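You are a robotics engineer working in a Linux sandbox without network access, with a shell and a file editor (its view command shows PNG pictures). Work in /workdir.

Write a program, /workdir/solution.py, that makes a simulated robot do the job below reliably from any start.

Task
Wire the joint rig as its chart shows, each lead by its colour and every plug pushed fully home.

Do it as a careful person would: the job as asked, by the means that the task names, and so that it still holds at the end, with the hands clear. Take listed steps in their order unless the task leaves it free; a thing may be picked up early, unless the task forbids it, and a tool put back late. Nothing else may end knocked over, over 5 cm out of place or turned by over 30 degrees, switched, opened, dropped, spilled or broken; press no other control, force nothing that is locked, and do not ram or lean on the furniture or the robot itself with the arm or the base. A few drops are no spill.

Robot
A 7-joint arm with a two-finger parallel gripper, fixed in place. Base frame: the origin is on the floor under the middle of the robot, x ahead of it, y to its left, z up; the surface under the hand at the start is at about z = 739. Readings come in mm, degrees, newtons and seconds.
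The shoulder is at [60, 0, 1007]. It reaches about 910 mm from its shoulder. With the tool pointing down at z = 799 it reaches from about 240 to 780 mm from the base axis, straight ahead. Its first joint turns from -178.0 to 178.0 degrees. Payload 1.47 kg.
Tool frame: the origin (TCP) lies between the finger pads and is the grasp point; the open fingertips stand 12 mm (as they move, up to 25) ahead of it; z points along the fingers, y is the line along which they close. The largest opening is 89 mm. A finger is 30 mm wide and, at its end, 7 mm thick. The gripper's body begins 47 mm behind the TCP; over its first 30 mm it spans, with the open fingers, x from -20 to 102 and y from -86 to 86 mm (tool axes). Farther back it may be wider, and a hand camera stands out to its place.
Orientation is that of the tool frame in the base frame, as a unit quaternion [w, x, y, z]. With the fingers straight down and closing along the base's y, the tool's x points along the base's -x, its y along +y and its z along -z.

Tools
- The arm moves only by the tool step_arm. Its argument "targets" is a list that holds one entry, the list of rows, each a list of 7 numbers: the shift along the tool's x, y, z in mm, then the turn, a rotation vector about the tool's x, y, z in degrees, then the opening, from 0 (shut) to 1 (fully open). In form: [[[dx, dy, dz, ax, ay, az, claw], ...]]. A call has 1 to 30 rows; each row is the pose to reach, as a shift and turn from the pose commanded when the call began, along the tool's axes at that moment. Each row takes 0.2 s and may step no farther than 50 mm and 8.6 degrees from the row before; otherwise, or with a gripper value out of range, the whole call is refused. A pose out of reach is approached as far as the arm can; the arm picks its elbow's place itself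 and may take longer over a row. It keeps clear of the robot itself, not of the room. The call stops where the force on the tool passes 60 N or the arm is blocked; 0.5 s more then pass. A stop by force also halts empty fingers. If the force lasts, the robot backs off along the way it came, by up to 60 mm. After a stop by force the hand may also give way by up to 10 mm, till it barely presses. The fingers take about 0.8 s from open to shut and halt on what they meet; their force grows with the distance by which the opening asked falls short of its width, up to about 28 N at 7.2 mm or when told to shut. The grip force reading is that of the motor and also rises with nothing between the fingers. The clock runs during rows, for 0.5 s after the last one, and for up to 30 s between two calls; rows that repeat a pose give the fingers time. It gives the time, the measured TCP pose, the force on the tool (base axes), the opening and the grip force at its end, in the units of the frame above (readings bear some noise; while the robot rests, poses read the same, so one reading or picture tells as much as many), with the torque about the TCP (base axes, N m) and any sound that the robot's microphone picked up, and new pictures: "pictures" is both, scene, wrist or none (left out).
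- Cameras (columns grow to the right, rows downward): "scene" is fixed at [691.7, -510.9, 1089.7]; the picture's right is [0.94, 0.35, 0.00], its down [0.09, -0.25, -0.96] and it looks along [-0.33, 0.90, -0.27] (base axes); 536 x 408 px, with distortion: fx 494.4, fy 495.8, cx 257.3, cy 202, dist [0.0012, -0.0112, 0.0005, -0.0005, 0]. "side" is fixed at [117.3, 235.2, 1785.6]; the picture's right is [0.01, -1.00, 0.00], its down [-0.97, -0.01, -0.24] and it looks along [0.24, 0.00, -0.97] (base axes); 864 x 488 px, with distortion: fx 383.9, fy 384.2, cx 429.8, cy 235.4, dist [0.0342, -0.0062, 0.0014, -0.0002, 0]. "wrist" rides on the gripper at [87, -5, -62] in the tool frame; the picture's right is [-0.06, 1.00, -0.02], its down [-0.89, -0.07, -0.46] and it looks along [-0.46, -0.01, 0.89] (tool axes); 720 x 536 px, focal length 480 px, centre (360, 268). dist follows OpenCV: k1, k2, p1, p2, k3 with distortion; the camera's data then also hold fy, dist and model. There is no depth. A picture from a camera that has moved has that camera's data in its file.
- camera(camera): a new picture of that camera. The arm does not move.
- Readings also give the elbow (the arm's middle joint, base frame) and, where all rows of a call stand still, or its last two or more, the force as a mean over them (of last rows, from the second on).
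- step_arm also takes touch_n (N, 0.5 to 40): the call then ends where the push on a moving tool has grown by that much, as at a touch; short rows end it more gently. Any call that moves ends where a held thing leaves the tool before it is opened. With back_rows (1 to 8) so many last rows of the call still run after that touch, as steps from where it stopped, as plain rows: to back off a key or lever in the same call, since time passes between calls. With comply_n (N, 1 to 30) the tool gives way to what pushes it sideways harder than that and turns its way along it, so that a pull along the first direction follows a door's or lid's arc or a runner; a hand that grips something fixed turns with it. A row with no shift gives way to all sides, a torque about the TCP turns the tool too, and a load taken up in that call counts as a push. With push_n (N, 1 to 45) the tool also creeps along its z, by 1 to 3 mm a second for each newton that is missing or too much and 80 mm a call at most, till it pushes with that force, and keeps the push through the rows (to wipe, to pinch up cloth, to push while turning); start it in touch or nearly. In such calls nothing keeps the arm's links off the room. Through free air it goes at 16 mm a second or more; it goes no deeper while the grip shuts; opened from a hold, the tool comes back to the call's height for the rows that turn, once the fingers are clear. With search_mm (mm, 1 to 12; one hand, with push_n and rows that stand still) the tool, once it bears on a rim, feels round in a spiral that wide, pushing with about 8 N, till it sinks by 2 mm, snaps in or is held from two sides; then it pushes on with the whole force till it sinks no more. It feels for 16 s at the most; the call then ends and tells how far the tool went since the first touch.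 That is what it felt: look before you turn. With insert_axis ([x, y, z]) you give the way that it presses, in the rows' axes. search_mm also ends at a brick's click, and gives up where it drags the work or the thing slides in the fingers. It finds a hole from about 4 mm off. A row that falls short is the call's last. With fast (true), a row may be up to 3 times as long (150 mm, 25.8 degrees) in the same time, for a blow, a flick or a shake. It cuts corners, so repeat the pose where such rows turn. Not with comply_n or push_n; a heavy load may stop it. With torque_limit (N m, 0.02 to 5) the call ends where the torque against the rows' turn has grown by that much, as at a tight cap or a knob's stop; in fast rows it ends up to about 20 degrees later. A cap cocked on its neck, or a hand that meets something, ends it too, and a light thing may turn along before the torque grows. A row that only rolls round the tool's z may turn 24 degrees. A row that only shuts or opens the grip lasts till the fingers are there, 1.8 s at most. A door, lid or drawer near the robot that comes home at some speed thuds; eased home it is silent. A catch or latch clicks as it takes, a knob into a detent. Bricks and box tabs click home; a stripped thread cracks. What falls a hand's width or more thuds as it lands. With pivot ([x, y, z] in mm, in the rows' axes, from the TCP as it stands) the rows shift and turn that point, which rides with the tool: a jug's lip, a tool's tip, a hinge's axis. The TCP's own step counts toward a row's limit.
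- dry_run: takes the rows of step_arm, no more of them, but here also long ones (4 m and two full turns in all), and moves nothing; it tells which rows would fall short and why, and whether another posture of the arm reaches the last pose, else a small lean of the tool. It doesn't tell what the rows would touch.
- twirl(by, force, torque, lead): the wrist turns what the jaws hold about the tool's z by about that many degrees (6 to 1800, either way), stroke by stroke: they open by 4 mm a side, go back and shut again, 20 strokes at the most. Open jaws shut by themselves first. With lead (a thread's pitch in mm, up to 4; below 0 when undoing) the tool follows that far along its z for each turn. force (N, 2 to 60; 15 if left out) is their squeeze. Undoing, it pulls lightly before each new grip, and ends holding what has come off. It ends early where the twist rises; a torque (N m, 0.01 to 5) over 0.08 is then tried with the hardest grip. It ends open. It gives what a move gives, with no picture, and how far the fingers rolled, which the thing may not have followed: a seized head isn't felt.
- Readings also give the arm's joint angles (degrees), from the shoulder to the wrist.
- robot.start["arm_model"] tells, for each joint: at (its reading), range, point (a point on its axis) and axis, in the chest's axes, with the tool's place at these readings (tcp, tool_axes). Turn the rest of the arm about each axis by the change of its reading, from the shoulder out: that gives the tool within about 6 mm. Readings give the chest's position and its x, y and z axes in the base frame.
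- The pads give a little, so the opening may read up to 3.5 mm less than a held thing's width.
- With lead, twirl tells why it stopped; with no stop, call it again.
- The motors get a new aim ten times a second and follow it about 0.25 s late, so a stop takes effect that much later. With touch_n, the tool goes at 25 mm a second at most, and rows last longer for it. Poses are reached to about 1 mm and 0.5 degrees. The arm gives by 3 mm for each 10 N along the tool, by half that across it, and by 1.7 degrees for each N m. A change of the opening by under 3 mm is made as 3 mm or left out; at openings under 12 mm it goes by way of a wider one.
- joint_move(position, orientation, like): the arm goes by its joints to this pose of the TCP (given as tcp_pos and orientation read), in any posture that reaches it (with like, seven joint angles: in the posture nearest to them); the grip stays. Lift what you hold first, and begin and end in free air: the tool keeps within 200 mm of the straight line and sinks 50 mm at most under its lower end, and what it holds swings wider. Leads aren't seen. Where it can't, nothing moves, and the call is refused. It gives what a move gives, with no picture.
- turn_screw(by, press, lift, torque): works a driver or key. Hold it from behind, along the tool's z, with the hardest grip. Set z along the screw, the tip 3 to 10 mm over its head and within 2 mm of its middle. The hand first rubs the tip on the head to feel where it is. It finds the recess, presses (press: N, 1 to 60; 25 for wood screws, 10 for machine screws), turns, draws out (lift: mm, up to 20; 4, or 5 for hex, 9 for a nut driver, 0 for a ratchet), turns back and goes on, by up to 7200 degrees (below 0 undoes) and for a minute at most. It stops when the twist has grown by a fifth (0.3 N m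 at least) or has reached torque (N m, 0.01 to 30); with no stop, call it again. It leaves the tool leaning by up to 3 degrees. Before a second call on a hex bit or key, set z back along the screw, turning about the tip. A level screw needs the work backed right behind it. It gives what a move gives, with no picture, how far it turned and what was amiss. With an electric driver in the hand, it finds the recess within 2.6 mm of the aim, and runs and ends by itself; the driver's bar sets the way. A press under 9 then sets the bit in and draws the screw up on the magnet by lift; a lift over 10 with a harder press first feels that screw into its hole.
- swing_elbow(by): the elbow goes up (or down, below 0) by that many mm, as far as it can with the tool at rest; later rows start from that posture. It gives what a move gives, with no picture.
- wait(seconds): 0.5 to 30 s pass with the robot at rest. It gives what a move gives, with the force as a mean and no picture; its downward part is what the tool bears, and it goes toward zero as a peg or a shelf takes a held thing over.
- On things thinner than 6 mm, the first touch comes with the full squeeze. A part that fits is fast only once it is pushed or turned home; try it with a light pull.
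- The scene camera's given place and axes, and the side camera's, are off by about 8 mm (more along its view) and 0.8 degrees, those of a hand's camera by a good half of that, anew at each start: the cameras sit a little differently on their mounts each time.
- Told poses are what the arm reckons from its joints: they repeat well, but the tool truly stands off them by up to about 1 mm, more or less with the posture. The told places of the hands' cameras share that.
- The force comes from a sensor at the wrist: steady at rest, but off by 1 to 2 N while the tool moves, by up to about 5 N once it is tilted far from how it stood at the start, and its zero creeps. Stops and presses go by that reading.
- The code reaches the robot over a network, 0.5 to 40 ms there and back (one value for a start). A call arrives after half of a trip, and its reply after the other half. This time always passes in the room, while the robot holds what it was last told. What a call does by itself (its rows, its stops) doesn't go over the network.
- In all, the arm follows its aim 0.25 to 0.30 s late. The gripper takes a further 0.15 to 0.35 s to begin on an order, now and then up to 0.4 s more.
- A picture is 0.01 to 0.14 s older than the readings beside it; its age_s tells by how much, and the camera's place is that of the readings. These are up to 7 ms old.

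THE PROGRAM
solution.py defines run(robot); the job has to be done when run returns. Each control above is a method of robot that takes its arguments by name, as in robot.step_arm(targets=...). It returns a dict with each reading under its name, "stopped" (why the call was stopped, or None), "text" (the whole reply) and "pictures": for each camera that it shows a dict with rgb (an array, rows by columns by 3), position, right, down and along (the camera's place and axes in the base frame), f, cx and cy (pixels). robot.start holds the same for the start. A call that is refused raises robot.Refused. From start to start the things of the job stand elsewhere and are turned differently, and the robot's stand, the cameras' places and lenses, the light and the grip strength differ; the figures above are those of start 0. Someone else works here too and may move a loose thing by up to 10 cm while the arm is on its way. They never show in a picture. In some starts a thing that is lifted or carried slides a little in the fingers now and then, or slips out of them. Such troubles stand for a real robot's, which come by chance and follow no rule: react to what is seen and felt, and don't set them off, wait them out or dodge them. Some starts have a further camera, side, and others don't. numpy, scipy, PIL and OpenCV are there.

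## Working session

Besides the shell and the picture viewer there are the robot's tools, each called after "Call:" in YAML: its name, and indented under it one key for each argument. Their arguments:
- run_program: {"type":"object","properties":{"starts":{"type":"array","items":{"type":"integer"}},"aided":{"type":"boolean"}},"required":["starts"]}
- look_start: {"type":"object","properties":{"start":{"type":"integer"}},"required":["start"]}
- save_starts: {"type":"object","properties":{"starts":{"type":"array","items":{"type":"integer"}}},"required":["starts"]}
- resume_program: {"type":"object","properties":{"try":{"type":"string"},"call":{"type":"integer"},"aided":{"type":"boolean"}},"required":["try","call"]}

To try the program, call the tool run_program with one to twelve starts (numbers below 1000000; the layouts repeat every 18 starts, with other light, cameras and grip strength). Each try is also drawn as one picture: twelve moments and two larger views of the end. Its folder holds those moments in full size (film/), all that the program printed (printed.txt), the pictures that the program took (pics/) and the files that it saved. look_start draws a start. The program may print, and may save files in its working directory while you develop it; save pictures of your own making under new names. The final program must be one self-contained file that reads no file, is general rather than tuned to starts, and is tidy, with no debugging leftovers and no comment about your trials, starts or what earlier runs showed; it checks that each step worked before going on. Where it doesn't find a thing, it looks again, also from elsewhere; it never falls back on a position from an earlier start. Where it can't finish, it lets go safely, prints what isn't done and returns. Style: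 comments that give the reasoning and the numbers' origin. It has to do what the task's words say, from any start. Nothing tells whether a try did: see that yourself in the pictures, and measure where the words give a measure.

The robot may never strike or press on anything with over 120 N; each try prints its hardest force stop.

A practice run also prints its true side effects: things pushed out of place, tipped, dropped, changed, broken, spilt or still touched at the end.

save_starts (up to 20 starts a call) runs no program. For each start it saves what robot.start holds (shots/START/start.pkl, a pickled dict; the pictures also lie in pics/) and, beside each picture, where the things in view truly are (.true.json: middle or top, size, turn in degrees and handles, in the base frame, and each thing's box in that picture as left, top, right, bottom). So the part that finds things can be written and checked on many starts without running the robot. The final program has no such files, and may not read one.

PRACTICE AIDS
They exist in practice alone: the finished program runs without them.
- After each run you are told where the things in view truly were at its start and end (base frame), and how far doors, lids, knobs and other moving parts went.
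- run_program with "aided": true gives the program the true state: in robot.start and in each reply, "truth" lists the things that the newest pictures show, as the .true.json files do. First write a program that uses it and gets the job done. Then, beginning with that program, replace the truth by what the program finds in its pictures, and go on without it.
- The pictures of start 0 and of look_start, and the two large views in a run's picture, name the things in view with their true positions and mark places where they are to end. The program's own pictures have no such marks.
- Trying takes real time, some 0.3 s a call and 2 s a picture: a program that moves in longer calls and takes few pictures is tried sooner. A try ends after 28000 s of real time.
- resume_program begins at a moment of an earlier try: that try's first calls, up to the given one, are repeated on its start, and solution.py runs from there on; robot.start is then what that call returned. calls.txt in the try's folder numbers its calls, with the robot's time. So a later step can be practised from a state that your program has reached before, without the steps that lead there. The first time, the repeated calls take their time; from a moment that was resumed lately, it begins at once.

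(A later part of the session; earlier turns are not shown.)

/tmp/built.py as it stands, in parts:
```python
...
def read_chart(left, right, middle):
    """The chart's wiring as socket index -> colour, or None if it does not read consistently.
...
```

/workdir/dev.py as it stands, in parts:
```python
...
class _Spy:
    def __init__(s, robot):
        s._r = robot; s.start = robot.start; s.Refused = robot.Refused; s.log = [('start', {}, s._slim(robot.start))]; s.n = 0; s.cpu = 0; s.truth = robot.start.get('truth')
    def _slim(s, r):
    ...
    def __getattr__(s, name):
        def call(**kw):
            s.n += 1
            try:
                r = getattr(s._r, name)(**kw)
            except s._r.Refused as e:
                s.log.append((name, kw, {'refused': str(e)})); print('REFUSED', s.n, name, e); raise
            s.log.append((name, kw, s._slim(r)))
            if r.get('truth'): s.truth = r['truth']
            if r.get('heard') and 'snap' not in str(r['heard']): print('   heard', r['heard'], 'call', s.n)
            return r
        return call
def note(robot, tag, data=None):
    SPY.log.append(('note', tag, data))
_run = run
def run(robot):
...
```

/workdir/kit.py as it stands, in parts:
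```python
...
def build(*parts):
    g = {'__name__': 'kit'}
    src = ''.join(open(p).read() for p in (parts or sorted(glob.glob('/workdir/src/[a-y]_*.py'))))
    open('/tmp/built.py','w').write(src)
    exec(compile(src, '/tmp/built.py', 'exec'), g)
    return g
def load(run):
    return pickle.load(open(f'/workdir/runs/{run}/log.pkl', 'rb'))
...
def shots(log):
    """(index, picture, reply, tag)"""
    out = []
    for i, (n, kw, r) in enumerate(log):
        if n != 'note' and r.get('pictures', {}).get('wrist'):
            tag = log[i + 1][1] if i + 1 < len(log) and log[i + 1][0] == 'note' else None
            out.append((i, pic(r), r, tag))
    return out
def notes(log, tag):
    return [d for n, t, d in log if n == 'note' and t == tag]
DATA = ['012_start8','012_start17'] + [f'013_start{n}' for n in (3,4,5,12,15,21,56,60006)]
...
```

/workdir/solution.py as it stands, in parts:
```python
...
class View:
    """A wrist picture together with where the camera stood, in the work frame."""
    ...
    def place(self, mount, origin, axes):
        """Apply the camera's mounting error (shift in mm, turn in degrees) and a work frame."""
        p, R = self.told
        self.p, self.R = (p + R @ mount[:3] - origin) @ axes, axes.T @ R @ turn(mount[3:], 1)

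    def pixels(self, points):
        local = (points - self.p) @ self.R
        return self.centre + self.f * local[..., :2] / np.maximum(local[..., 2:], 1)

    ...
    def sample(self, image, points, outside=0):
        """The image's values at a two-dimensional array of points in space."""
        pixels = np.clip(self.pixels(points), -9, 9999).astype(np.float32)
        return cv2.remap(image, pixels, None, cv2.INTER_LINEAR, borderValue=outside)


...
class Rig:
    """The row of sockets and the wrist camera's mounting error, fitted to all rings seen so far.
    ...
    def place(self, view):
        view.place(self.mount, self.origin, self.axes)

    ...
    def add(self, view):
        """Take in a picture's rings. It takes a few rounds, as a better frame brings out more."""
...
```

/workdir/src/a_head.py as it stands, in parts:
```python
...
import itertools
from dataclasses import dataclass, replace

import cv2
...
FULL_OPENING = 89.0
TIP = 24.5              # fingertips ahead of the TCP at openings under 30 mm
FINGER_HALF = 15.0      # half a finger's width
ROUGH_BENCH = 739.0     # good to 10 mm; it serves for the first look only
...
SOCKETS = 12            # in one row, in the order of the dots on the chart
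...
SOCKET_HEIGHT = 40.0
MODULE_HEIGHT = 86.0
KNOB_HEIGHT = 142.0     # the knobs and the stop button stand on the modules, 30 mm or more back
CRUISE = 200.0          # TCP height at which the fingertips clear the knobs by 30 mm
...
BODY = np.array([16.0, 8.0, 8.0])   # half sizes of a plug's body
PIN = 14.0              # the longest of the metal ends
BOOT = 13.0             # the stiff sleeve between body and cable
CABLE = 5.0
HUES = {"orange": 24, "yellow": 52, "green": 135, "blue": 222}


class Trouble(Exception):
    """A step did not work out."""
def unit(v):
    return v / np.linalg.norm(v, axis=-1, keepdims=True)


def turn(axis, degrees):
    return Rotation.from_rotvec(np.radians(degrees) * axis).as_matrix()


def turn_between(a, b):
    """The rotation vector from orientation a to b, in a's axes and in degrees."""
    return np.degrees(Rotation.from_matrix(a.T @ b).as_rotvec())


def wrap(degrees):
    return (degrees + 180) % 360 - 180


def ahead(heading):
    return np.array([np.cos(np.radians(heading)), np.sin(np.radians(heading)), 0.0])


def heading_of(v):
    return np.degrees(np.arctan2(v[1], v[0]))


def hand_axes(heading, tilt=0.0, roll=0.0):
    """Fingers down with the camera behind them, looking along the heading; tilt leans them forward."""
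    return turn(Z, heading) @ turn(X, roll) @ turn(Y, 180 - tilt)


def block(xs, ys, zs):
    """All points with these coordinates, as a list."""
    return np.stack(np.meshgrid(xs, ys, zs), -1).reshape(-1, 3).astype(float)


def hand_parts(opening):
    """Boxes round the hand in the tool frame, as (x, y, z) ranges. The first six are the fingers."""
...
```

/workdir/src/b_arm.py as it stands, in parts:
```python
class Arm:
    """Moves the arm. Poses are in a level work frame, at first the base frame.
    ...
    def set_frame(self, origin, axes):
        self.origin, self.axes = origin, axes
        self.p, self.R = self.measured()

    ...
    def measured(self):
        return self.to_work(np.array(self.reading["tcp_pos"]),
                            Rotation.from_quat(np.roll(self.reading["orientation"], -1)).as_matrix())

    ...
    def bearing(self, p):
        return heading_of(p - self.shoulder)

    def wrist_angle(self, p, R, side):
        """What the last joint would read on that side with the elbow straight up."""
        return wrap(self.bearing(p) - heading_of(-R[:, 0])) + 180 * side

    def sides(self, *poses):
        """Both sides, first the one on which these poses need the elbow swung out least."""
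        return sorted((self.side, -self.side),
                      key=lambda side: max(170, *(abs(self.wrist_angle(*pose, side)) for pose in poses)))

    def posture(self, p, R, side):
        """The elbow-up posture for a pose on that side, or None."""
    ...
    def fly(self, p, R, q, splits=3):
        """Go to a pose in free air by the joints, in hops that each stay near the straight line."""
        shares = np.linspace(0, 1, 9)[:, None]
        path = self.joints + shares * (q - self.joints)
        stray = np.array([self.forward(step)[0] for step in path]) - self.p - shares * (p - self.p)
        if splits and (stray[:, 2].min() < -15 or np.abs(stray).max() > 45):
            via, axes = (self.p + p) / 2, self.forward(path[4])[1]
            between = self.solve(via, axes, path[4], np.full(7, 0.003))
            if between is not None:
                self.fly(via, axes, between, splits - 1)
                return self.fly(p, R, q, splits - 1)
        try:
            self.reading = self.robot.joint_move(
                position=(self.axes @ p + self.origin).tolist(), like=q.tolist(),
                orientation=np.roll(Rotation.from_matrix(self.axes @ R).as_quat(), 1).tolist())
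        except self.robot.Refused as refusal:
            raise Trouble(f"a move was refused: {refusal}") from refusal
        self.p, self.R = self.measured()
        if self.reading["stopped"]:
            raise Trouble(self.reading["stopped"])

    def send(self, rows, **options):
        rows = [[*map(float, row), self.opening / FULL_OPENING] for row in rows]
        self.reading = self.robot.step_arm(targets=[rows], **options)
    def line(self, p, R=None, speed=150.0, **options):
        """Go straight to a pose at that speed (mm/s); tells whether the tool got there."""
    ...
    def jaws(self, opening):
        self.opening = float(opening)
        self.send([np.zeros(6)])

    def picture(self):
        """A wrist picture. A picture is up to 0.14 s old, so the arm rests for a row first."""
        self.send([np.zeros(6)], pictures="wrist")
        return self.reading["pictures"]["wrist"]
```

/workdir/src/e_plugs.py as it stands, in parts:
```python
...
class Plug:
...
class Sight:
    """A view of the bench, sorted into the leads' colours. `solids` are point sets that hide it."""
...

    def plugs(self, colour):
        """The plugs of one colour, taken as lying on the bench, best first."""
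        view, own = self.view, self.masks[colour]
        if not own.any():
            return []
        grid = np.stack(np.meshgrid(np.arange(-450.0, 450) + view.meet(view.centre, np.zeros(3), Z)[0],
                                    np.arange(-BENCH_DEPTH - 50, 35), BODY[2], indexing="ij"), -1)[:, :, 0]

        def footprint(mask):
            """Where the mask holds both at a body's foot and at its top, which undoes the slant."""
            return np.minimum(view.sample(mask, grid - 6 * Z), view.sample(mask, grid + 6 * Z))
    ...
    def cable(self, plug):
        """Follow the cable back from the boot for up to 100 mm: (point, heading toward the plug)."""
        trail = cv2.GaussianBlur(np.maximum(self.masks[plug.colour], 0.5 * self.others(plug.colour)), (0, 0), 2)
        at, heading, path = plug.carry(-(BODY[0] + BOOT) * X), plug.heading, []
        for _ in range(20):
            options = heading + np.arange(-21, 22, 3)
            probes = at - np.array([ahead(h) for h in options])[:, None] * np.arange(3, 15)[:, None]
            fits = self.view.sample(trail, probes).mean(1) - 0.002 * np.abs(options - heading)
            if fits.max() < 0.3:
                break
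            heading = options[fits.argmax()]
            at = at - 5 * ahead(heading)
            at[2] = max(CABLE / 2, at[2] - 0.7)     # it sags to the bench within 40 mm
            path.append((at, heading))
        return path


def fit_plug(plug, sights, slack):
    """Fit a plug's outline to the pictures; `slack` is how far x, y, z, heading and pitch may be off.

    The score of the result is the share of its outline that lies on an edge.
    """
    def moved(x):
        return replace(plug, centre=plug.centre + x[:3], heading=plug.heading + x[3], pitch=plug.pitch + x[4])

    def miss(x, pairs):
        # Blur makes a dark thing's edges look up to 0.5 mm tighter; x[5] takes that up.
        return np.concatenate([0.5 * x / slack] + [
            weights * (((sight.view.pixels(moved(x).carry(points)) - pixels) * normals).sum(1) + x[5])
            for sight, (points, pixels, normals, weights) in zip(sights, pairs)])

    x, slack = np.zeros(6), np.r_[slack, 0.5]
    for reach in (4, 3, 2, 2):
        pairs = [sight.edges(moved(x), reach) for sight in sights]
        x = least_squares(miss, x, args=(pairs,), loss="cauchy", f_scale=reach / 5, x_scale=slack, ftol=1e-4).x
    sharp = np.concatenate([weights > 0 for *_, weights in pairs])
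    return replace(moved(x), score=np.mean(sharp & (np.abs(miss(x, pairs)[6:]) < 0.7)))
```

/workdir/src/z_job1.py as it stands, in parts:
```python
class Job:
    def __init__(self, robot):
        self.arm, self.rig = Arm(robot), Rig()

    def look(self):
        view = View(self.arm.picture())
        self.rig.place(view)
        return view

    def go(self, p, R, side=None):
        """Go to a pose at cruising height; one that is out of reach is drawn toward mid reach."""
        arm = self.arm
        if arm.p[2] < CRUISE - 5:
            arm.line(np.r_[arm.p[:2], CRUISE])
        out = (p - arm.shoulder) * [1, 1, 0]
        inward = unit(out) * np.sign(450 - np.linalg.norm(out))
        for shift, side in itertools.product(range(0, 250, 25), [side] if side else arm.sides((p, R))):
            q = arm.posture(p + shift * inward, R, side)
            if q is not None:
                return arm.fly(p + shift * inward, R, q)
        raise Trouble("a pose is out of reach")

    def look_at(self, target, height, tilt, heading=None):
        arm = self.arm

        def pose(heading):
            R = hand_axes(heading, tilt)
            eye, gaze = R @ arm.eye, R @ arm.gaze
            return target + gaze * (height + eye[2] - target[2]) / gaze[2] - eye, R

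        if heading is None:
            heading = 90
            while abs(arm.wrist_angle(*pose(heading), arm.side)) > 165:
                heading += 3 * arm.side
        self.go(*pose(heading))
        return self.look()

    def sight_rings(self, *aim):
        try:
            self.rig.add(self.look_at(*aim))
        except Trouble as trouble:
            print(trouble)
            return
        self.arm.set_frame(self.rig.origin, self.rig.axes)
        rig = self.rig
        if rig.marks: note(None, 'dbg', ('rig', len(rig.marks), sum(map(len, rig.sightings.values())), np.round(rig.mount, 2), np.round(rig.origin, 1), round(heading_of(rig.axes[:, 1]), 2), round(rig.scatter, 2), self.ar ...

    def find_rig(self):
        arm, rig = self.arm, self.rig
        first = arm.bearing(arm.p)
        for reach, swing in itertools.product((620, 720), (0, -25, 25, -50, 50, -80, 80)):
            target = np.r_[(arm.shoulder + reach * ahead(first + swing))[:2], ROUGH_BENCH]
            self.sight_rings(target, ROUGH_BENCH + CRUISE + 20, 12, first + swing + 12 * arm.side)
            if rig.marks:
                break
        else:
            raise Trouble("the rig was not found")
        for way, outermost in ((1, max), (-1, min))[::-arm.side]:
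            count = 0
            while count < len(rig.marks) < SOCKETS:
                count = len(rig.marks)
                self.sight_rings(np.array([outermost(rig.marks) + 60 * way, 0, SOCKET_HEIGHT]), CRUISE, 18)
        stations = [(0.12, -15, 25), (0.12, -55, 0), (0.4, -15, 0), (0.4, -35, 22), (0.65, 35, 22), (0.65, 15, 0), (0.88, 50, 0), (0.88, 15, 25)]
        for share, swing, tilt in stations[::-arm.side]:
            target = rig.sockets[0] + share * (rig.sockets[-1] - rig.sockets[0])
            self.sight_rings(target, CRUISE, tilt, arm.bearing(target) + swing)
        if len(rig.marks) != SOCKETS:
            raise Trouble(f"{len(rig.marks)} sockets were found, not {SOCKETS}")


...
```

```bash
cd /workdir && mkdir -p old && mv src/z_job1.py old/ && python3 - <<'EOF'
s = open('src/e_plugs.py').read()
s = s.replace('''    def plugs(self, colour):
        """The plugs of one colour, taken as lying on the bench, best first."""
''', '''    @cached_property
    def plugs(self):
        """All plugs in view, taken as lying on the bench. Their edges have to bear the shape out."""
        plugs = []
        for rough in itertools.chain.from_iterable(map(self.plug_shapes, self.masks)):
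            fine = fit_plug(rough, [self], (5, 5, 0.01, 15, 0.01))
            plugs.append(replace(fine if fine.score > 0.4 else rough, score=rough.score + 0.4 * fine.score))
        return [plug for plug in plugs if plug.score > 1.3]

    def plug_shapes(self, colour):
        """Patches of one colour that are shaped like a plug with its boot."""
''')
s = s.replace('''        return path

''', '''        return path

    def clutter(self, plug):
        """The mask of all leads, without this plug and the first stretch of its cable."""
        view, mask = self.view, sum(self.solid.values())
        for part in PLUG_PARTS:
            corners = view.pixels(plug.carry(block(*(part + [-1.5, 1.5])))).astype(np.int32)
            cv2.fillConvexPoly(mask, cv2.convexHull(corners), 0)
        cable = np.array([plug.centre] + [at for at, _ in self.cable(plug)])
        width = int(2 * CABLE * view.f / np.linalg.norm(plug.centre - view.p))
        return cv2.polylines(mask, [view.pixels(cable).astype(np.int32)], False, 0, width)

    def gap(self, colour, socket):
        """How far the plug in a socket stands out from home, or None if there is none.

        From the front and above, the body's lower back edge shows against the bench.
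        That is where the colour narrows from the body's 16 mm to the boot's 10 at most.
        """
        gaps = np.arange(-8, PIN + 6, 0.25)
        edge = socket - (2 * BODY[0] - 0.9) * Y - (BODY[2] - 0.9) * Z      # 0.9 mm for its rounding
        probes = edge - gaps[:, None, None] * Y + np.arange(-14, 14, 0.5)[:, None] * X
        wide = gaps[0.5 * self.view.sample(self.solid[colour], probes).sum(1) > 12.5]
        return wide.max() if len(wide) > 8 and -4 < wide.max() < PIN else None

''')
s = s.replace("from dataclasses", "from dataclasses")
open('src/e_plugs.py','w').write(s)
s = open('src/a_head.py').read()
s = s.replace("from dataclasses import dataclass, replace\n", "from collections import Counter\nfrom dataclasses import dataclass, replace\nfrom functools import cache, cached_property\n")
s = s.replace("CABLE = 5.0\n", '''CABLE = 5.0
PLUG_PARTS = np.array([np.c_[-BODY, BODY], [(BODY[0], BODY[0] + PIN), (-6, 6), (-4, 4)],
                       [(-BODY[0] - BOOT, -BODY[0]), (-4.5, 4.5), (-4.5, 4.5)]])
''')
open('src/a_head.py','w').write(s)
EOF
cat > src/f_grasp.py <<'EOF'
@dataclass
class Grasp:
    spot: np.ndarray        # midway between the fingertips, at the height of their lowest corner
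    heading: float          # of the hand
    tilt: float
    opening: float
    on_body: bool           # else on the cable, which serves only to move the plug elsewhere
    facing: int             # 1 with the camera behind the plug, -1 with it in front
    cost: float
    side: int = 0
    direct: bool = False    # the plug can go into its socket in this grasp

    @property
    def pose(self):
        R = hand_axes(self.heading, self.tilt)
        return self.spot + FINGER_HALF * abs(R[2, 0]) * Z - TIP * R[:, 2], R

    def seated(self, plug, socket, p=None):
        """The hand's pose with the plug home, if it was gripped with the TCP at p."""
        planned, R = self.pose
        # The closing fingers centre the plug and square it up; only its pitch stays as it was.
        held = (plug.centre - (planned if p is None else p)) @ R * [1, 0, 1]
        level = hand_axes(90, self.tilt - plug.pitch)
        return socket - BODY[0] * Y - level @ held, level


@cache
def hand_points(opening):
    """The hand as points in the tool frame, close enough that no part of a plug fits between them."""
    return np.concatenate([block(*(np.linspace(low, high, 2 + int((high - low) / (6 if zs[1] > 0 else 14)))
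                                   for low, high in (xs, ys, zs))) for xs, ys, zs in hand_parts(opening)])


def clearance(pose, opening, plugs):
    """How much room the hand has to the modules and to these plugs as it comes down to a pose."""
    points = pose[0] + hand_points(opening) @ pose[1].T
    gaps = [front - points[points[:, 2] < top + 3, 1].max(initial=-999)
            for front, top in ((-2, MODULE_HEIGHT), (28, KNOB_HEIGHT))]
    for plug in plugs:
        local = (points[points[:, 2] < plug.centre[2] + 30] - plug.centre) @ plug.axes
        for part in PLUG_PARTS:
            low = local[local[:, 2] < part[2, 1] + 1, :2]
            gaps.append(np.maximum(part[:2, 0] - low, low - part[:2, 1]).max(1).min(initial=999))
    return min(gaps)


def grasp_options(plug, sight):
    """Ways to take hold of a plug, each with a cost for how far it departs from the usual one.

    Usually the fingertips go 8 mm behind the body's middle, which keeps them 9 mm off the module
    with the plug home, and the hand leans back by 8 degrees, away from the knobs. More lean gives
    more reach. A hand that is askew needs a wider opening, and turns the plug as it shuts.
    """
    tilts = {8: 0, 16: 0.3, 25: 0.7}
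    facings = {1: 0, -1: 1}
    for back, opening, tilt, askew, facing in itertools.product((8, 5, 12, 17), (27, 21.5), tilts,
                                                                (0, 15, -15), facings):
        lean = np.clip(tilt + facing * plug.pitch, -5, 27)      # beyond that the camera nears the bench
        spot = plug.carry(-back * X) - (BODY[2] - 1) * Z
        cost = (abs(back - 8) / 8 + 0.4 * (opening < 25) + abs(askew) / 15 + 6 * (plug.covered > 0.08)
                + tilts[tilt] + facings[facing])
        yield Grasp(np.maximum(spot, [-np.inf, -np.inf, 1]), plug.heading + askew + 90 * (1 - facing), lean,
                    opening + abs(askew) / 2, True, facing, cost)
    for (k, (at, heading)), tilt, askew, facing in itertools.product(
            enumerate(sight.cable(plug)[1::2]), tilts, (0, 25, -25, 45, -45), facings):
        cost = 1 + 0.25 * k + abs(askew) / 40 + tilts[tilt] + facings[facing]
        yield Grasp(np.r_[at[:2], 0.5], heading + askew + 90 * (1 - facing), tilt - 8,
                    18 + 0.6 * abs(askew), False, facing, cost)


def clear_grasps(plug, sight, others):
    """The grasps that the hand has room for. Tight ones and cables under the fingers cost more."""
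    others = [other for other in others if np.linalg.norm(other.centre - plug.centre) < 230]
    clutter = sight.clutter(plug)
    for grasp in grasp_options(plug, sight):
        room = clearance(grasp.pose, grasp.opening, others)
        if room > 0.7:
            across = grasp.opening / 2 + 8
            swept = block(np.linspace(-FINGER_HALF, FINGER_HALF, 13), np.linspace(-across, across, 17), 3)
            area = 4 * FINGER_HALF * across * sight.view.sample(
                clutter, (grasp.spot + swept @ turn(Z, grasp.heading).T)[None]).mean()
            # On the body the fingers can stay above a cable; on the cable they would pinch both.
            cables = area / (2 * FINGER_HALF * CABLE)
            yield replace(grasp, cost=grasp.cost + max(0, 3.5 - room) / 3 + cables * (1 if grasp.on_body else 3))


EOF
python3 - <<'EOF'
old = open('/workdir/old/z_job1.py').read()
new = '''class Job:
    def __init__(self, robot):
        self.arm, self.rig = Arm(robot), Rig()
        self.wiring = {}            # socket index -> colour
        self.seated = set()         # sockets whose plug is home
        self.tries = Counter()      # per colour, since one of its plugs last went in
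        self.overview = []          # the sights of the last survey
        self.chance = np.random.default_rng(0)

    # Moving and looking

    def rise(self):
        if self.arm.p[2] < CRUISE - 5:
            self.arm.line(np.r_[self.arm.p[:2], CRUISE])

    def go(self, p, R, side=None):
        """Go to a pose at cruising height; one that is out of reach is drawn toward mid reach."""
        arm = self.arm
        self.rise()
        out = (p - arm.shoulder) * [1, 1, 0]
        inward = unit(out) * np.sign(520 - np.linalg.norm(out))
        for shift, side in itertools.product(range(0, 250, 25), [side] if side else arm.sides((p, R))):
            q = arm.posture(p + shift * inward, R, side)
            if q is not None and arm.fly(p + shift * inward, R, q):
                return
        raise Trouble("a pose is out of reach")

    def look(self):
        view = View(self.arm.picture())
        self.rig.place(view)
        return view

    def look_at(self, target, height, tilt, heading=None):
        """Aim the camera at a point: with no heading, as squarely as the wrist allows on its side."""
        arm = self.arm

        def pose():
            R = hand_axes(heading, tilt)
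            eye, gaze = R @ arm.eye, R @ arm.gaze
            return target + gaze * (height + eye[2] - target[2]) / gaze[2] - eye, R

        if heading is None:
            heading = 90
            while abs(arm.wrist_angle(*pose(), arm.side)) > 165:
                heading += 3 * arm.side
        self.go(*pose())
        arm.opening = FULL_OPENING
        return self.look()

    def sight(self, view, hide_seated=True):
        arm = self.arm
        solids = [arm.p + block(*part) @ arm.R.T for part in hand_parts(arm.width)[:6]]
        solids += [block((x - 50, x + 50), (-1, 110), (0, KNOB_HEIGHT))
                   for x in self.rig.marks if abs(x - view.p[0]) < 600]
        if hide_seated:
            solids += [plug.carry(block(*np.c_[-BODY - 1, BODY + 1])) for plug in self.seated_plugs()]
        return Sight(view, solids)

    def seated_plugs(self):
        return [Plug(self.wiring[k], self.rig.sockets[k] - BODY[0] * Y, 90) for k in self.seated]

    # The rig and its chart

    def sight_rings(self, *aim):
        try:
            self.rig.add(self.look_at(*aim))
        except Trouble:     # the other standpoints make up for one that can't be reached
            return
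        self.arm.set_frame(self.rig.origin, self.rig.axes)

    def find_rig(self):
        arm, rig = self.arm, self.rig
        first = arm.bearing(arm.p)
        for reach, swing in itertools.product((620, 720, 520), (0, -25, 25, -50, 50, -80, 80)):
            target = np.r_[(arm.shoulder + reach * ahead(first + swing))[:2], ROUGH_BENCH]
            self.sight_rings(target, ROUGH_BENCH + CRUISE + 20, 12, first + swing + 12 * arm.side)
            if rig.marks:
                break
        else:
            raise Trouble("the rig was not found")
        # Share of the row's length, turn of the hand and its tilt: only views from well apart
        # tell an error of the camera's mount from one of the rig's place.
        stations = [(0.12, -15, 25), (0.12, -55, 0), (0.4, -15, 0), (0.4, -35, 22),
                    (0.65, 35, 22), (0.65, 15, 0), (0.88, 50, 0), (0.88, 15, 25)]
        for more in (0, 8, 14):
            for way, outermost in ((1, max), (-1, min))[::-arm.side]:
                count = 0
                while count < len(rig.marks) < SOCKETS:
                    count = len(rig.marks)
                    beyond = np.array([outermost(rig.marks) + 60 * way, 0, SOCKET_HEIGHT])
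                    self.sight_rings(beyond, CRUISE, 18 + more)
            for share, swing, tilt in stations[::-arm.side]:
                target = rig.sockets[0] + share * (rig.sockets[-1] - rig.sockets[0])
                self.sight_rings(target, CRUISE, tilt + more, arm.bearing(target) + swing)
            if len(rig.marks) == SOCKETS:
                note('rig', (rig.mount, rig.origin, rig.axes, rig.marks), self)  # dev
                return
        raise Trouble(f"{len(rig.marks)} sockets were found, not {SOCKETS}")

    def find_wiring(self):
        """The chart is wider than one picture, so the camera pans over it from one standpoint."""
        arm, middle = self.arm, self.rig.sockets[[0, -1], 0].mean()
        for eye in ([0, -230, 420], [-50, -190, 470], [50, -190, 380], [0, -140, 440]):
            views = {}
            for side in (arm.side, -arm.side):
                R = hand_axes(95 + 20 * side, 35)
                self.go(eye + middle * X - R @ arm.eye, R)
                views[side] = self.look()
                note('chart')  # dev
            self.wiring = read_chart(views[1], views[-1], middle) or {}
            if self.wiring:
                return
        raise Trouble("the chart could not be read")

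    # Choosing the next plug

    def survey(self, wide):
        """The loose plugs, each with the sight that shows it best. A wide survey adds other views."""
        left, right = self.rig.sockets[[0, -1], 0]
        stations = [(x, -95, 330) for x in np.linspace(left + 20, right - 20, 4)]
        if wide:
            stations += [(x, y, 260) for x in np.linspace(left - 90, right + 90, 6) for y in (-30, -190)]
        stations.sort(reverse=bool(self.arm.p[0] > (left + right) / 2))
        self.overview = [self.sight(self.look_at(np.array([x, y, 0]), height, 0)) for x, y, height in stations]
        wanted = Counter(colour for k, colour in self.wiring.items() if k not in self.seated)
        seen = [(plug, sight) for sight in self.overview for plug in sight.plugs
                if left - 300 < plug.centre[0] < right + 300]
        loose = {}
        for plug, sight in sorted(seen, key=lambda pair: -pair[0].score):
            alike = [other for other in loose if other.colour == plug.colour]
            if len(alike) < wanted[plug.colour] and all(np.linalg.norm(plug.centre - other.centre) > 12
                                                        for other in alike):
                loose[plug] = sight
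        note('survey', list(loose), self)  # dev
        return loose

    def plan(self, plug, sight, others, k):
        """The best grasp that the arm can reach; one that needs no regrasp counts as 3 better."""
        arm, socket = self.arm, self.rig.sockets[k]
        others = [other for other in others + self.seated_plugs()
                  if other.colour != plug.colour or np.linalg.norm(other.centre - plug.centre) > 1]
        known, best = {}, None

        def reaches(pose, side):
            key = side, *np.round(pose[0] / 10), *np.round(pose[1].ravel(), 2)
            if key not in known:
                known[key] = arm.posture(*pose, side) is not None
            return known[key]

        for grasp in sorted(clear_grasps(plug, sight, others), key=lambda grasp: grasp.cost):
            if best and best.cost <= grasp.cost:
                break
            home = grasp.seated(plug, socket)
            fits = grasp.on_body and grasp.facing > 0 and clearance(home, 27, []) > 0
            for side in arm.sides(grasp.pose, home):
                direct = fits and reaches(home, side)
                cost = grasp.cost + 3 * (not direct)
                if (best is None or cost < best.cost) and reaches(grasp.pose, side):
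                    best = replace(grasp, cost=cost, side=side, direct=direct)
        return best

    def choose(self, loose):
        """The plug and socket to do next, so that the plugs that are left stay easy to get at."""
        sockets, options = self.rig.sockets, []
        for (plug, sight), (k, colour) in itertools.product(loose.items(), self.wiring.items()):
            if colour != plug.colour or k in self.seated:
                continue
            others = [other for other in loose if other is not plug]
            # A seated plug and its cable overhang the bench for about 100 mm.
            cost = 3 * sum(abs(other.centre[0] - sockets[k, 0]) < 35 and other.centre[1] > -110 for other in others)
            cost += 1.5 * self.tries[colour] - 1
            for mate in (other for other in others if other.colour == colour):
                # A lead whose ends pass each other gets a loop that twists it. So the left end goes
                # to the left socket, and the end that moves away from the other goes first.
                twin, = (j for j in self.wiring if j != k and self.wiring[j] == colour)
                way = np.sign(k - twin)
                rightward = np.cross(ahead(plug.heading) + ahead(mate.heading), Z)
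                cost += 1 + 6 * (way * (plug.centre - mate.centre) @ rightward < 0)
                cost += np.clip(way * (mate.centre[0] - sockets[k, 0]) / 40 + 0.5, 0, 3)
            options.append((cost, plug, k, sight, others))
        best = None
        for cost, plug, k, sight, others in sorted(options, key=lambda option: option[0]):
            if best is None or cost < best[0]:
                grasp = self.plan(plug, sight, others, k)
                if grasp and (best is None or cost + grasp.cost < best[0]):
                    best = cost + grasp.cost, plug, k, grasp
        return best and best[1:]

    # Handling a plug

    def locate(self, plug, aside, above):
        """Find the plug again in the sight from above; the one from aside gives its height."""
        def off_ray(other, sight, point):
            return np.linalg.norm(np.cross(unit(other.centre - sight.view.p), point - sight.view.p))

        alike = [other for other in above.plugs if other.colour == plug.colour]
        near = min(alike, key=lambda other: off_ray(other, above, plug.centre), default=None)
        if near is None or off_ray(near, above, plug.centre) > 45:
            raise Trouble(f"the {plug.colour} plug is no longer where it was")
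        rest = [other for other in above.plugs if other is not near]
        ray = near.centre - above.view.p
        places = [near.centre + ray * rise / ray[2] for rise in range(60)]
        pairs = [(off_ray(other, aside, at) + 0.05 * at[2], at, other) for other in aside.plugs for at in places
                 if other.colour == plug.colour and abs(wrap(other.heading - near.heading)) < 35]
        if pairs:
            _, at, other = min(pairs, key=lambda pair: pair[0])
            fine = fit_plug(replace(near, centre=at, covered=min(near.covered, other.covered)),
                            [aside, above], (6, 6, 6, 15, 10))
            # Two views give the height to about 1.5 mm and the pitch to 3 degrees.
            if fine.score > 0.5 and (fine.centre[2] > BODY[2] + 2 or abs(fine.pitch) > 6):
                return fine, rest
            near = replace(near, covered=fine.covered)
        return near, rest

    def close_in(self, plug, k, grasp):
        """Hover over the plug, look again and settle on a grasp; gives the plug as found, and that."""
        arm = self.arm
        for _ in range(3):
            p, R = grasp.pose
            # Step aside the way that eases the wrist.
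            aside = 100 * R[:, 1] * np.sign(R[:, 1] @ ahead(arm.bearing(p) - 90 * grasp.side))
            self.go(np.r_[(p + aside)[:2], CRUISE], R, grasp.side)
            arm.opening = 45
            first = self.sight(self.look())
            self.go(np.r_[p[:2], CRUISE], R, grasp.side)
            self.move(p + HOVER * Z, R)
            second = self.sight(self.look())
            plug, others = self.locate(plug, first, second)
            grasp = self.plan(plug, second, others, k)
            note('hover', (plug, grasp), self)  # dev
            if grasp is None:
                raise Trouble(f"there is no room to take the {plug.colour} plug")
            if (grasp.side == arm.side and np.linalg.norm((grasp.pose[0] - p)[:2]) < 25
                    and np.linalg.norm(turn_between(R, grasp.pose[1])) < 20):
                return plug, grasp
        raise Trouble(f"no grasp of the {plug.colour} plug held up")

    def move(self, p, R, **options):
        """Go straight to a pose in free air; if the arm's own choice of elbow falls short, set it."""
        arm = self.arm
        if arm.line(p, R, **options):
            return
        if arm.reading["stopped"]:
            raise Trouble(arm.reading["stopped"])
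        note('short', (p, R), self)  # dev
        q = arm.posture(p, R, arm.side)
        if q is None or not arm.fly(p, R, q):
            raise Trouble("a pose is out of reach")

    def lower(self, p, R):
        """Go down to a pose, or till the fingers just touch something."""
        if not self.arm.line(p, R, speed=20, touch_n=3):
            self.arm.line(np.r_[p[:2], self.arm.p[2] + 0.8], R)

    def take(self, grasp):
        arm, (p, R) = self.arm, grasp.pose
        arm.opening = grasp.opening
        self.move(p + (HOVER - 15) * Z, R)
        self.lower(p, R)
        # Fingers that stand on a cable still get the upper half of a body.
        if arm.p[2] - p[2] > (CABLE + 2.5 if grasp.on_body else 3):
            raise Trouble("something is under the fingers")
        arm.jaws(0)
        if grasp.on_body and arm.width > 2 * BODY[1] + 1.2 and arm.p[2] - p[2] < CABLE - 1:
            arm.jaws(grasp.opening)     # a cable came between: shut above it
            arm.line(p + (CABLE + 0.5) * Z)
            arm.jaws(0)
        note('took', grasp, self)  # dev
        if not (abs(arm.width - 2 * BODY[1]) < 1.5 if grasp.on_body else 1.5 < arm.width < 12):
            raise Trouble(f"the fingers shut to {arm.width:.1f} mm")

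    def carry(self, p, R, stand):
        """Take what is held to a pose; `stand` is the TCP's height when that rests on the bench."""
        arm = self.arm
        low, high = sorted((arm.p[0], p[0]))
        crossing = any(low - 30 < self.rig.sockets[k, 0] < high + 30 for k in self.seated)
        height = stand + (SOCKET_HEIGHT + BODY[2] + 7 if crossing else SOCKET_HEIGHT - BODY[2])
        # The more the hand is turned from square, the farther it sticks out toward the modules.
        askew = max(abs(wrap(heading_of(-axes[:, 0]) - 90)) for axes in (arm.R, R))
        lane = -55 - 0.7 * min(askew, 100)
        way = [(np.r_[arm.p[:2], height], arm.R), (np.r_[arm.p[0], min(arm.p[1], lane), height], arm.R),
               (np.r_[p[0], min(p[1], lane), height], R), (np.r_[p[:2], max(p[2], stand + 15)], R)]
        for at, axes in way:
            if np.linalg.norm(at - arm.p) > 0.5 or np.linalg.norm(turn_between(arm.R, axes)) > 0.5:
                self.move(at, axes, speed=25, touch_n=SNAG)

    def set_down(self, plug, k, grasp, stand):
        """Lay the held plug on a clear patch near its socket, pointing at the rig if the wrist allows."""
        arm, socket = self.arm, self.rig.sockets[k]
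        grid = np.stack(np.meshgrid(socket[0] + np.arange(-300, 300, 4.0), np.arange(-260, -30, 4.0), 3), -1)[:, :, 0]
        taken = sum(sight.view.sample(sight.clutter(plug), grid) for sight in self.overview) > 0.3
        room = ndimage.minimum_filter1d(4 * ndimage.distance_transform_edt(~taken), 9, axis=0)
        costs = (np.linalg.norm(grid - [socket[0], -130, 3], axis=-1) / 10 - np.minimum(room, 26)
                 + 99 * (np.abs(grid[..., 1] + 150) > 50))
        for index in np.argsort(costs, axis=None)[:2000:100]:
            for share in np.linspace(0, 1, 8):
                heading = 90 + share * wrap(grasp.heading - 90 * (2 - grasp.facing))
                reach = np.linalg.norm((plug.centre - grasp.spot)[:2])
                p, R = replace(grasp, spot=grid.reshape(-1, 3)[index] - reach * ahead(heading),
                               heading=heading + 90 * (1 - grasp.facing)).pose
                p[2] = stand
                if arm.posture(p + 40 * Z, R, arm.side) is not None:
                    self.carry(p, R, stand)
                    return self.lower(p, R)
        raise Trouble("there is nowhere to lay the plug")

    def push(self, home):
        """Feel for the hole and push the held plug home; tells whether it went in."""
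        arm = self.arm
        for force, search in ((25, 4), (40, 8)):
            arm.send(np.zeros((4, 6)), push_n=force, search_mm=search, insert_axis=(Y @ arm.R).tolist())
            arm.p, arm.R = arm.measured()
            note('push', home, self)  # dev
            if "snap" in str(arm.reading.get("heard")):
                return True
            if arm.width < 2 * BODY[1] - 3:
                raise Trouble("the plug slipped out")
            arm.line(arm.p - (arm.p[1] - home[0][1] + PIN + 4) * Y, speed=25)
            arm.line(home[0] - (PIN + 4) * Y, home[1], speed=25)
        return False

    def let_go(self):
        self.arm.jaws(max(self.arm.opening, min(self.arm.width + 10, FULL_OPENING)))
        self.rise()

    def wire(self, plug, k, grasp):
        """Plug it in, or if that can't be done from where it lies, move it to a better place."""
        arm = self.arm
        plug, grasp = self.close_in(plug, k, grasp)
        self.take(grasp)
        start = arm.p, arm.R
        stand = arm.p[2] - (plug.centre[2] - BODY[2]) * grasp.on_body
        if grasp.direct:
            home = grasp.seated(plug, self.rig.sockets[k], arm.measured()[0])
            self.carry(home[0] - (PIN + 5) * Y, home[1], stand)
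            if self.push(home):
                self.seated.add(k)
                self.tries[plug.colour] = 0
                return
        elif not grasp.on_body and ahead(plug.heading)[1] > 0:
            # Draw the plug out from under whatever lies on it before lifting.
            self.move(start[0] - 35 * grasp.facing * ahead(grasp.heading) + 6 * Z, start[1], speed=25, touch_n=SNAG)
        self.set_down(plug, k, grasp, stand)

    def inspect(self, sockets):
        """Look at these sockets from nearly above, and keep as seated those whose plug is home."""
        for k in sorted(sockets, reverse=self.arm.side > 0):
            socket = self.rig.sockets[k]
            gap = self.sight(self.look_at(socket + 25 * Y, CRUISE, 0), hide_seated=False).gap(self.wiring[k], socket)
            note('gap', (k, gap), self)  # dev

    def run(self):
        self.find_rig()
        self.find_wiring()
        for _ in range(30):
            if len(self.seated) == len(self.wiring):
                self.inspect(self.wiring)
                break
            try:
                choice = self.choose(self.survey(False)) or self.choose(self.survey(True))
                if choice is None:
                    break
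                note('choice', choice, self)  # dev
                self.tries[choice[0].colour] += 1
                if self.tries[choice[0].colour] > 4: break  # dev
                self.wire(*choice)
            except Trouble as trouble:
                print(f"Trying again: {trouble}")
            self.let_go()


def run(robot):
    job = Job(robot)
    job.run()
    note('end', None, job)  # dev
'''
open('/workdir/src/z_job.py','w').write(new)
s = open('/workdir/src/a_head.py').read()
s = s.replace('''HUES = {''', '''HOVER = 70.0
SNAG = 5.0
HUES = {''')
open('/workdir/src/a_head.py','w').write(s)
s = open('/workdir/src/b_arm.py').read()
s = s.replace('''        """Go to a pose in free air by the joints, in hops that each stay near the straight line."""''','''        """Go to a pose in free air by the joints, in hops near the straight line; False if refused."""''')
s = s.replace('''                self.fly(via, axes, between, splits - 1)
                return self.fly(p, R, q, splits - 1)''','''                return self.fly(via, axes, between, splits - 1) and self.fly(p, R, q, splits - 1)''')
s = s.replace('''        except self.robot.Refused as refusal:
            raise Trouble(f"a move was refused: {refusal}") from refusal
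''','''        except self.robot.Refused:
            return False
''')
s = s.replace('''            raise Trouble(self.reading["stopped"])

    def send''','''            raise Trouble(self.reading["stopped"])
        return True

    def send''')
open('/workdir/src/b_arm.py','w').write(s)

s = open('/workdir/dev.py').read()
a = s.index('def note('); b = s.index('_run = run')
s = s[:a] + '''_out = open('trace.txt', 'w')
def _say(*a):
    print('%4d %5.0fs' % (SPY.n, SPY.t), *a, file=_out, flush=True)
_print = print
def print(*a, **k):
    _print(*a, **k)
    if 'file' not in k: _say('##', *a)
def _f(v): return '(' + ' '.join('%.1f' % x for x in v) + ')'
def _pl(p, job): return '%s %s h%.0f p%.0f s%.2f c%.2f' % (p.colour, _f(p.centre - [min(job.rig.marks), 0, 0]), p.heading, p.pitch, p.score, p.covered)
def _gr(g): return 'None' if g is None else '%s h%.0f t%.0f o%.0f f%d side%d cost%.1f %s' % ('body' if g.on_body else 'CABLE', g.heading, g.tilt, g.opening, g.facing, g.side, g.cost, 'direct' if g.direct else 'RELOCATE')
def _plain(d):
    if isinstance(d, (Plug, Grasp)): return dict(vars(d))
    if isinstance(d, (list, tuple)): return [_plain(x) for x in d]
    return d
def note(tag, data=None, job=None):
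    SPY.log.append(('note', tag, _plain(data)))
    if tag == 'rig': _say('rig shoulder', _f(job.arm.shoulder - job.rig.sockets[0]), 'yaw %.0f scatter %.2f' % (heading_of(job.rig.axes[:, 1]), job.rig.scatter))
    if tag == 'survey': _say('survey', len(data), 'of', len(job.wiring) - len(job.seated), 'log', len(SPY.log))
    if tag == 'choice': _say('choice', _pl(data[0], job), '->', data[1], _gr(data[2]))
    if tag == 'hover': _say('  hover', _pl(data[0], job), _gr(data[1]))
    if tag == 'took': _say('  took w%.1f dz%.1f' % (job.arm.width, job.arm.p[2] - data.pose[0][2]))
    if tag == 'short': _say('  SHORT', _f(job.arm.p - data[0]), _f(turn_between(job.arm.R, data[1])), job.arm.joints)
    if tag == 'push': _say('  push', _f(job.arm.p - data[0]), job.arm.reading.get('heard'), str(job.arm.reading['stopped'])[:(0 if 'snap' in str(job.arm.reading.get('heard')) else 200)])
    if tag == 'gap': _say('gap', *data)
    if tag == 'say': _say(data)
    if tag == 'end': print('END seated', sorted(job.seated))
''' + s[b:]
s = s.replace("s.cpu = 0;", "s.t = 0;").replace("            if r.get('truth')", "            s.t = r.get('time', s.t)\n            if r.get('truth')")
open('/workdir/dev.py','w').write(s)
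EOF
cat > mk.sh <<'EOF'
cd /workdir && cat src/[a-z]_*.py dev.py > solution.py && (cd /tmp && python3 -c "
import sys; sys.path.insert(0,'/workdir'); import solution") && echo built
EOF
sh mk.sh
cat > t10.py <<'EOF'
from kit import *
import time
G=build(*sorted(glob.glob('src/*.py'))); G['note']=lambda *a:None; globals().update(G)
class Rb: pass
for run in DATA[:6]:
    log=load(run); rb=Rb(); rb.start=log[0][2]; job=Job(rb); r=job.rig
    r.mount,r.origin,r.axes,r.marks=notes(log,'rig')[0]; job.arm.set_frame(r.origin,r.axes)
    job.wiring={7: 'orange', 8: 'orange', 1: 'yellow', 3: 'yellow', 9: 'green', 10: 'green', 5: 'blue', 6: 'blue', 0: 'black', 2: 'black'}
    it=iter([s for s in shots(log) if s[3]=='survey'])
    def look_at(*a):
        i,p,rep,_=next(it); job.arm.reading=rep; job.arm.p,job.arm.R=job.arm.measured(); v=View(p); r.place(v); return v
    job.look_at=look_at; t=time.time()
    loose=job.survey(False); t1=time.time(); ch=job.choose(loose); print(run,len(loose),'%.1f %.1f'%(t1-t,time.time()-t1),ch[0].colour,ch[1])
    for c in set(job.wiring.values()):
        ps=sorted([p for p in loose if p.colour==c],key=lambda p:p.centre[0]); ks=sorted(k for k in job.wiring if job.wiring[k]==c)
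        for p,k in zip(ps,ks):
            t=time.time(); g=job.plan(p,loose[p],list(loose),k)
            if g is None or g.cost>0.2: print('  ',c,k,(p.centre-r.sockets[0]).round(),round(p.heading),g and (g.on_body,round(g.heading),g.tilt,g.opening,g.facing,round(float(g.cost),1),g.side,g.direct),len(loose[p].cable(p)),'%.1fs'%(time.time()-t))
EOF
python3 t10.py 2>&1 | sed 's/np.float64//g'
```

```text
built
012_start8 10 2.4 0.4 orange 7
   blue 5 [395. -78. -32.] 80 (False, 77, 0, 18.0, 1, 4.3, -1, False) 20 0.2s
   blue 6 [415. -86. -32.] 99 (False, 99, 0, 18.0, 1, 4.0, 1, False) 20 0.2s
   green 9 [ 476. -143.  -32.] 92 (True, 92, (15.999976185028327), 21.5, 1, 0.7, 1, True) 20 0.2s
   yellow 1 [218. -58. -32.] 82 (True, 82, (15.99995406218348), 21.5, 1, 0.9, -1, True) 20 0.2s
   yellow 3 [252. -64. -32.] 96 (True, 96, (16.000001686612027), 27.0, 1, 0.5, -1, True) 8 0.2s
012_start17 10 2.6 0.1 yellow 1
   orange 7 [ 710. -203.  -32.] 72 (True, 72, (8.000010965615077), 21.5, 1, 0.4, 1, True) 20 0.1s
   orange 8 [ 739. -184.  -32.] 96 (False, 99, 0, 18.0, 1, 4.2, 1, False) 20 0.1s
013_start3 10 2.6 0.1 orange 8
   blue 6 [425. -92. -32.] 119 (True, 119, (7.999968321397838), 21.5, 1, 0.4, 1, True) 20 0.2s
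   black 0 [  11. -139.  -32.] 104 (True, 104, (15.99999143793248), 27.0, 1, 0.3, -1, True) 20 0.2s
   green 10 [ 467. -129.  -32.] 102 (True, 102, (7.99995856650566), 21.5, 1, 0.8, 1, True) 20 0.3s
013_start4 10 2.1 0.2 yellow 3
   orange 7 [ 649. -158.  -32.] 92 (True, 92, (8.000040425258225), 27.0, 1, 0.3, 1, True) 20 0.2s
   black 0 [  49. -247.  -32.] 109 (True, 109, (15.99989492506985), 27.0, 1, 0.3, -1, True) 6 0.1s
013_start5 10 2.2 0.2 blue 6
   green 9 [583. -29. -32.] 81 (True, 81, (15.999985444495799), 27.0, 1, 0.3, 1, True) 20 0.2s
   green 10 [620. -31. -32.] 112 (True, 112, (15.99998859359137), 27.0, 1, 0.3, 1, True) 20 0.2s
013_start12 10 2.3 0.2 yellow 3
   orange 7 [704. -41. -32.] 71 (False, 53, 0, 18.0, 1, 4.2, -1, False) 20 0.2s
```

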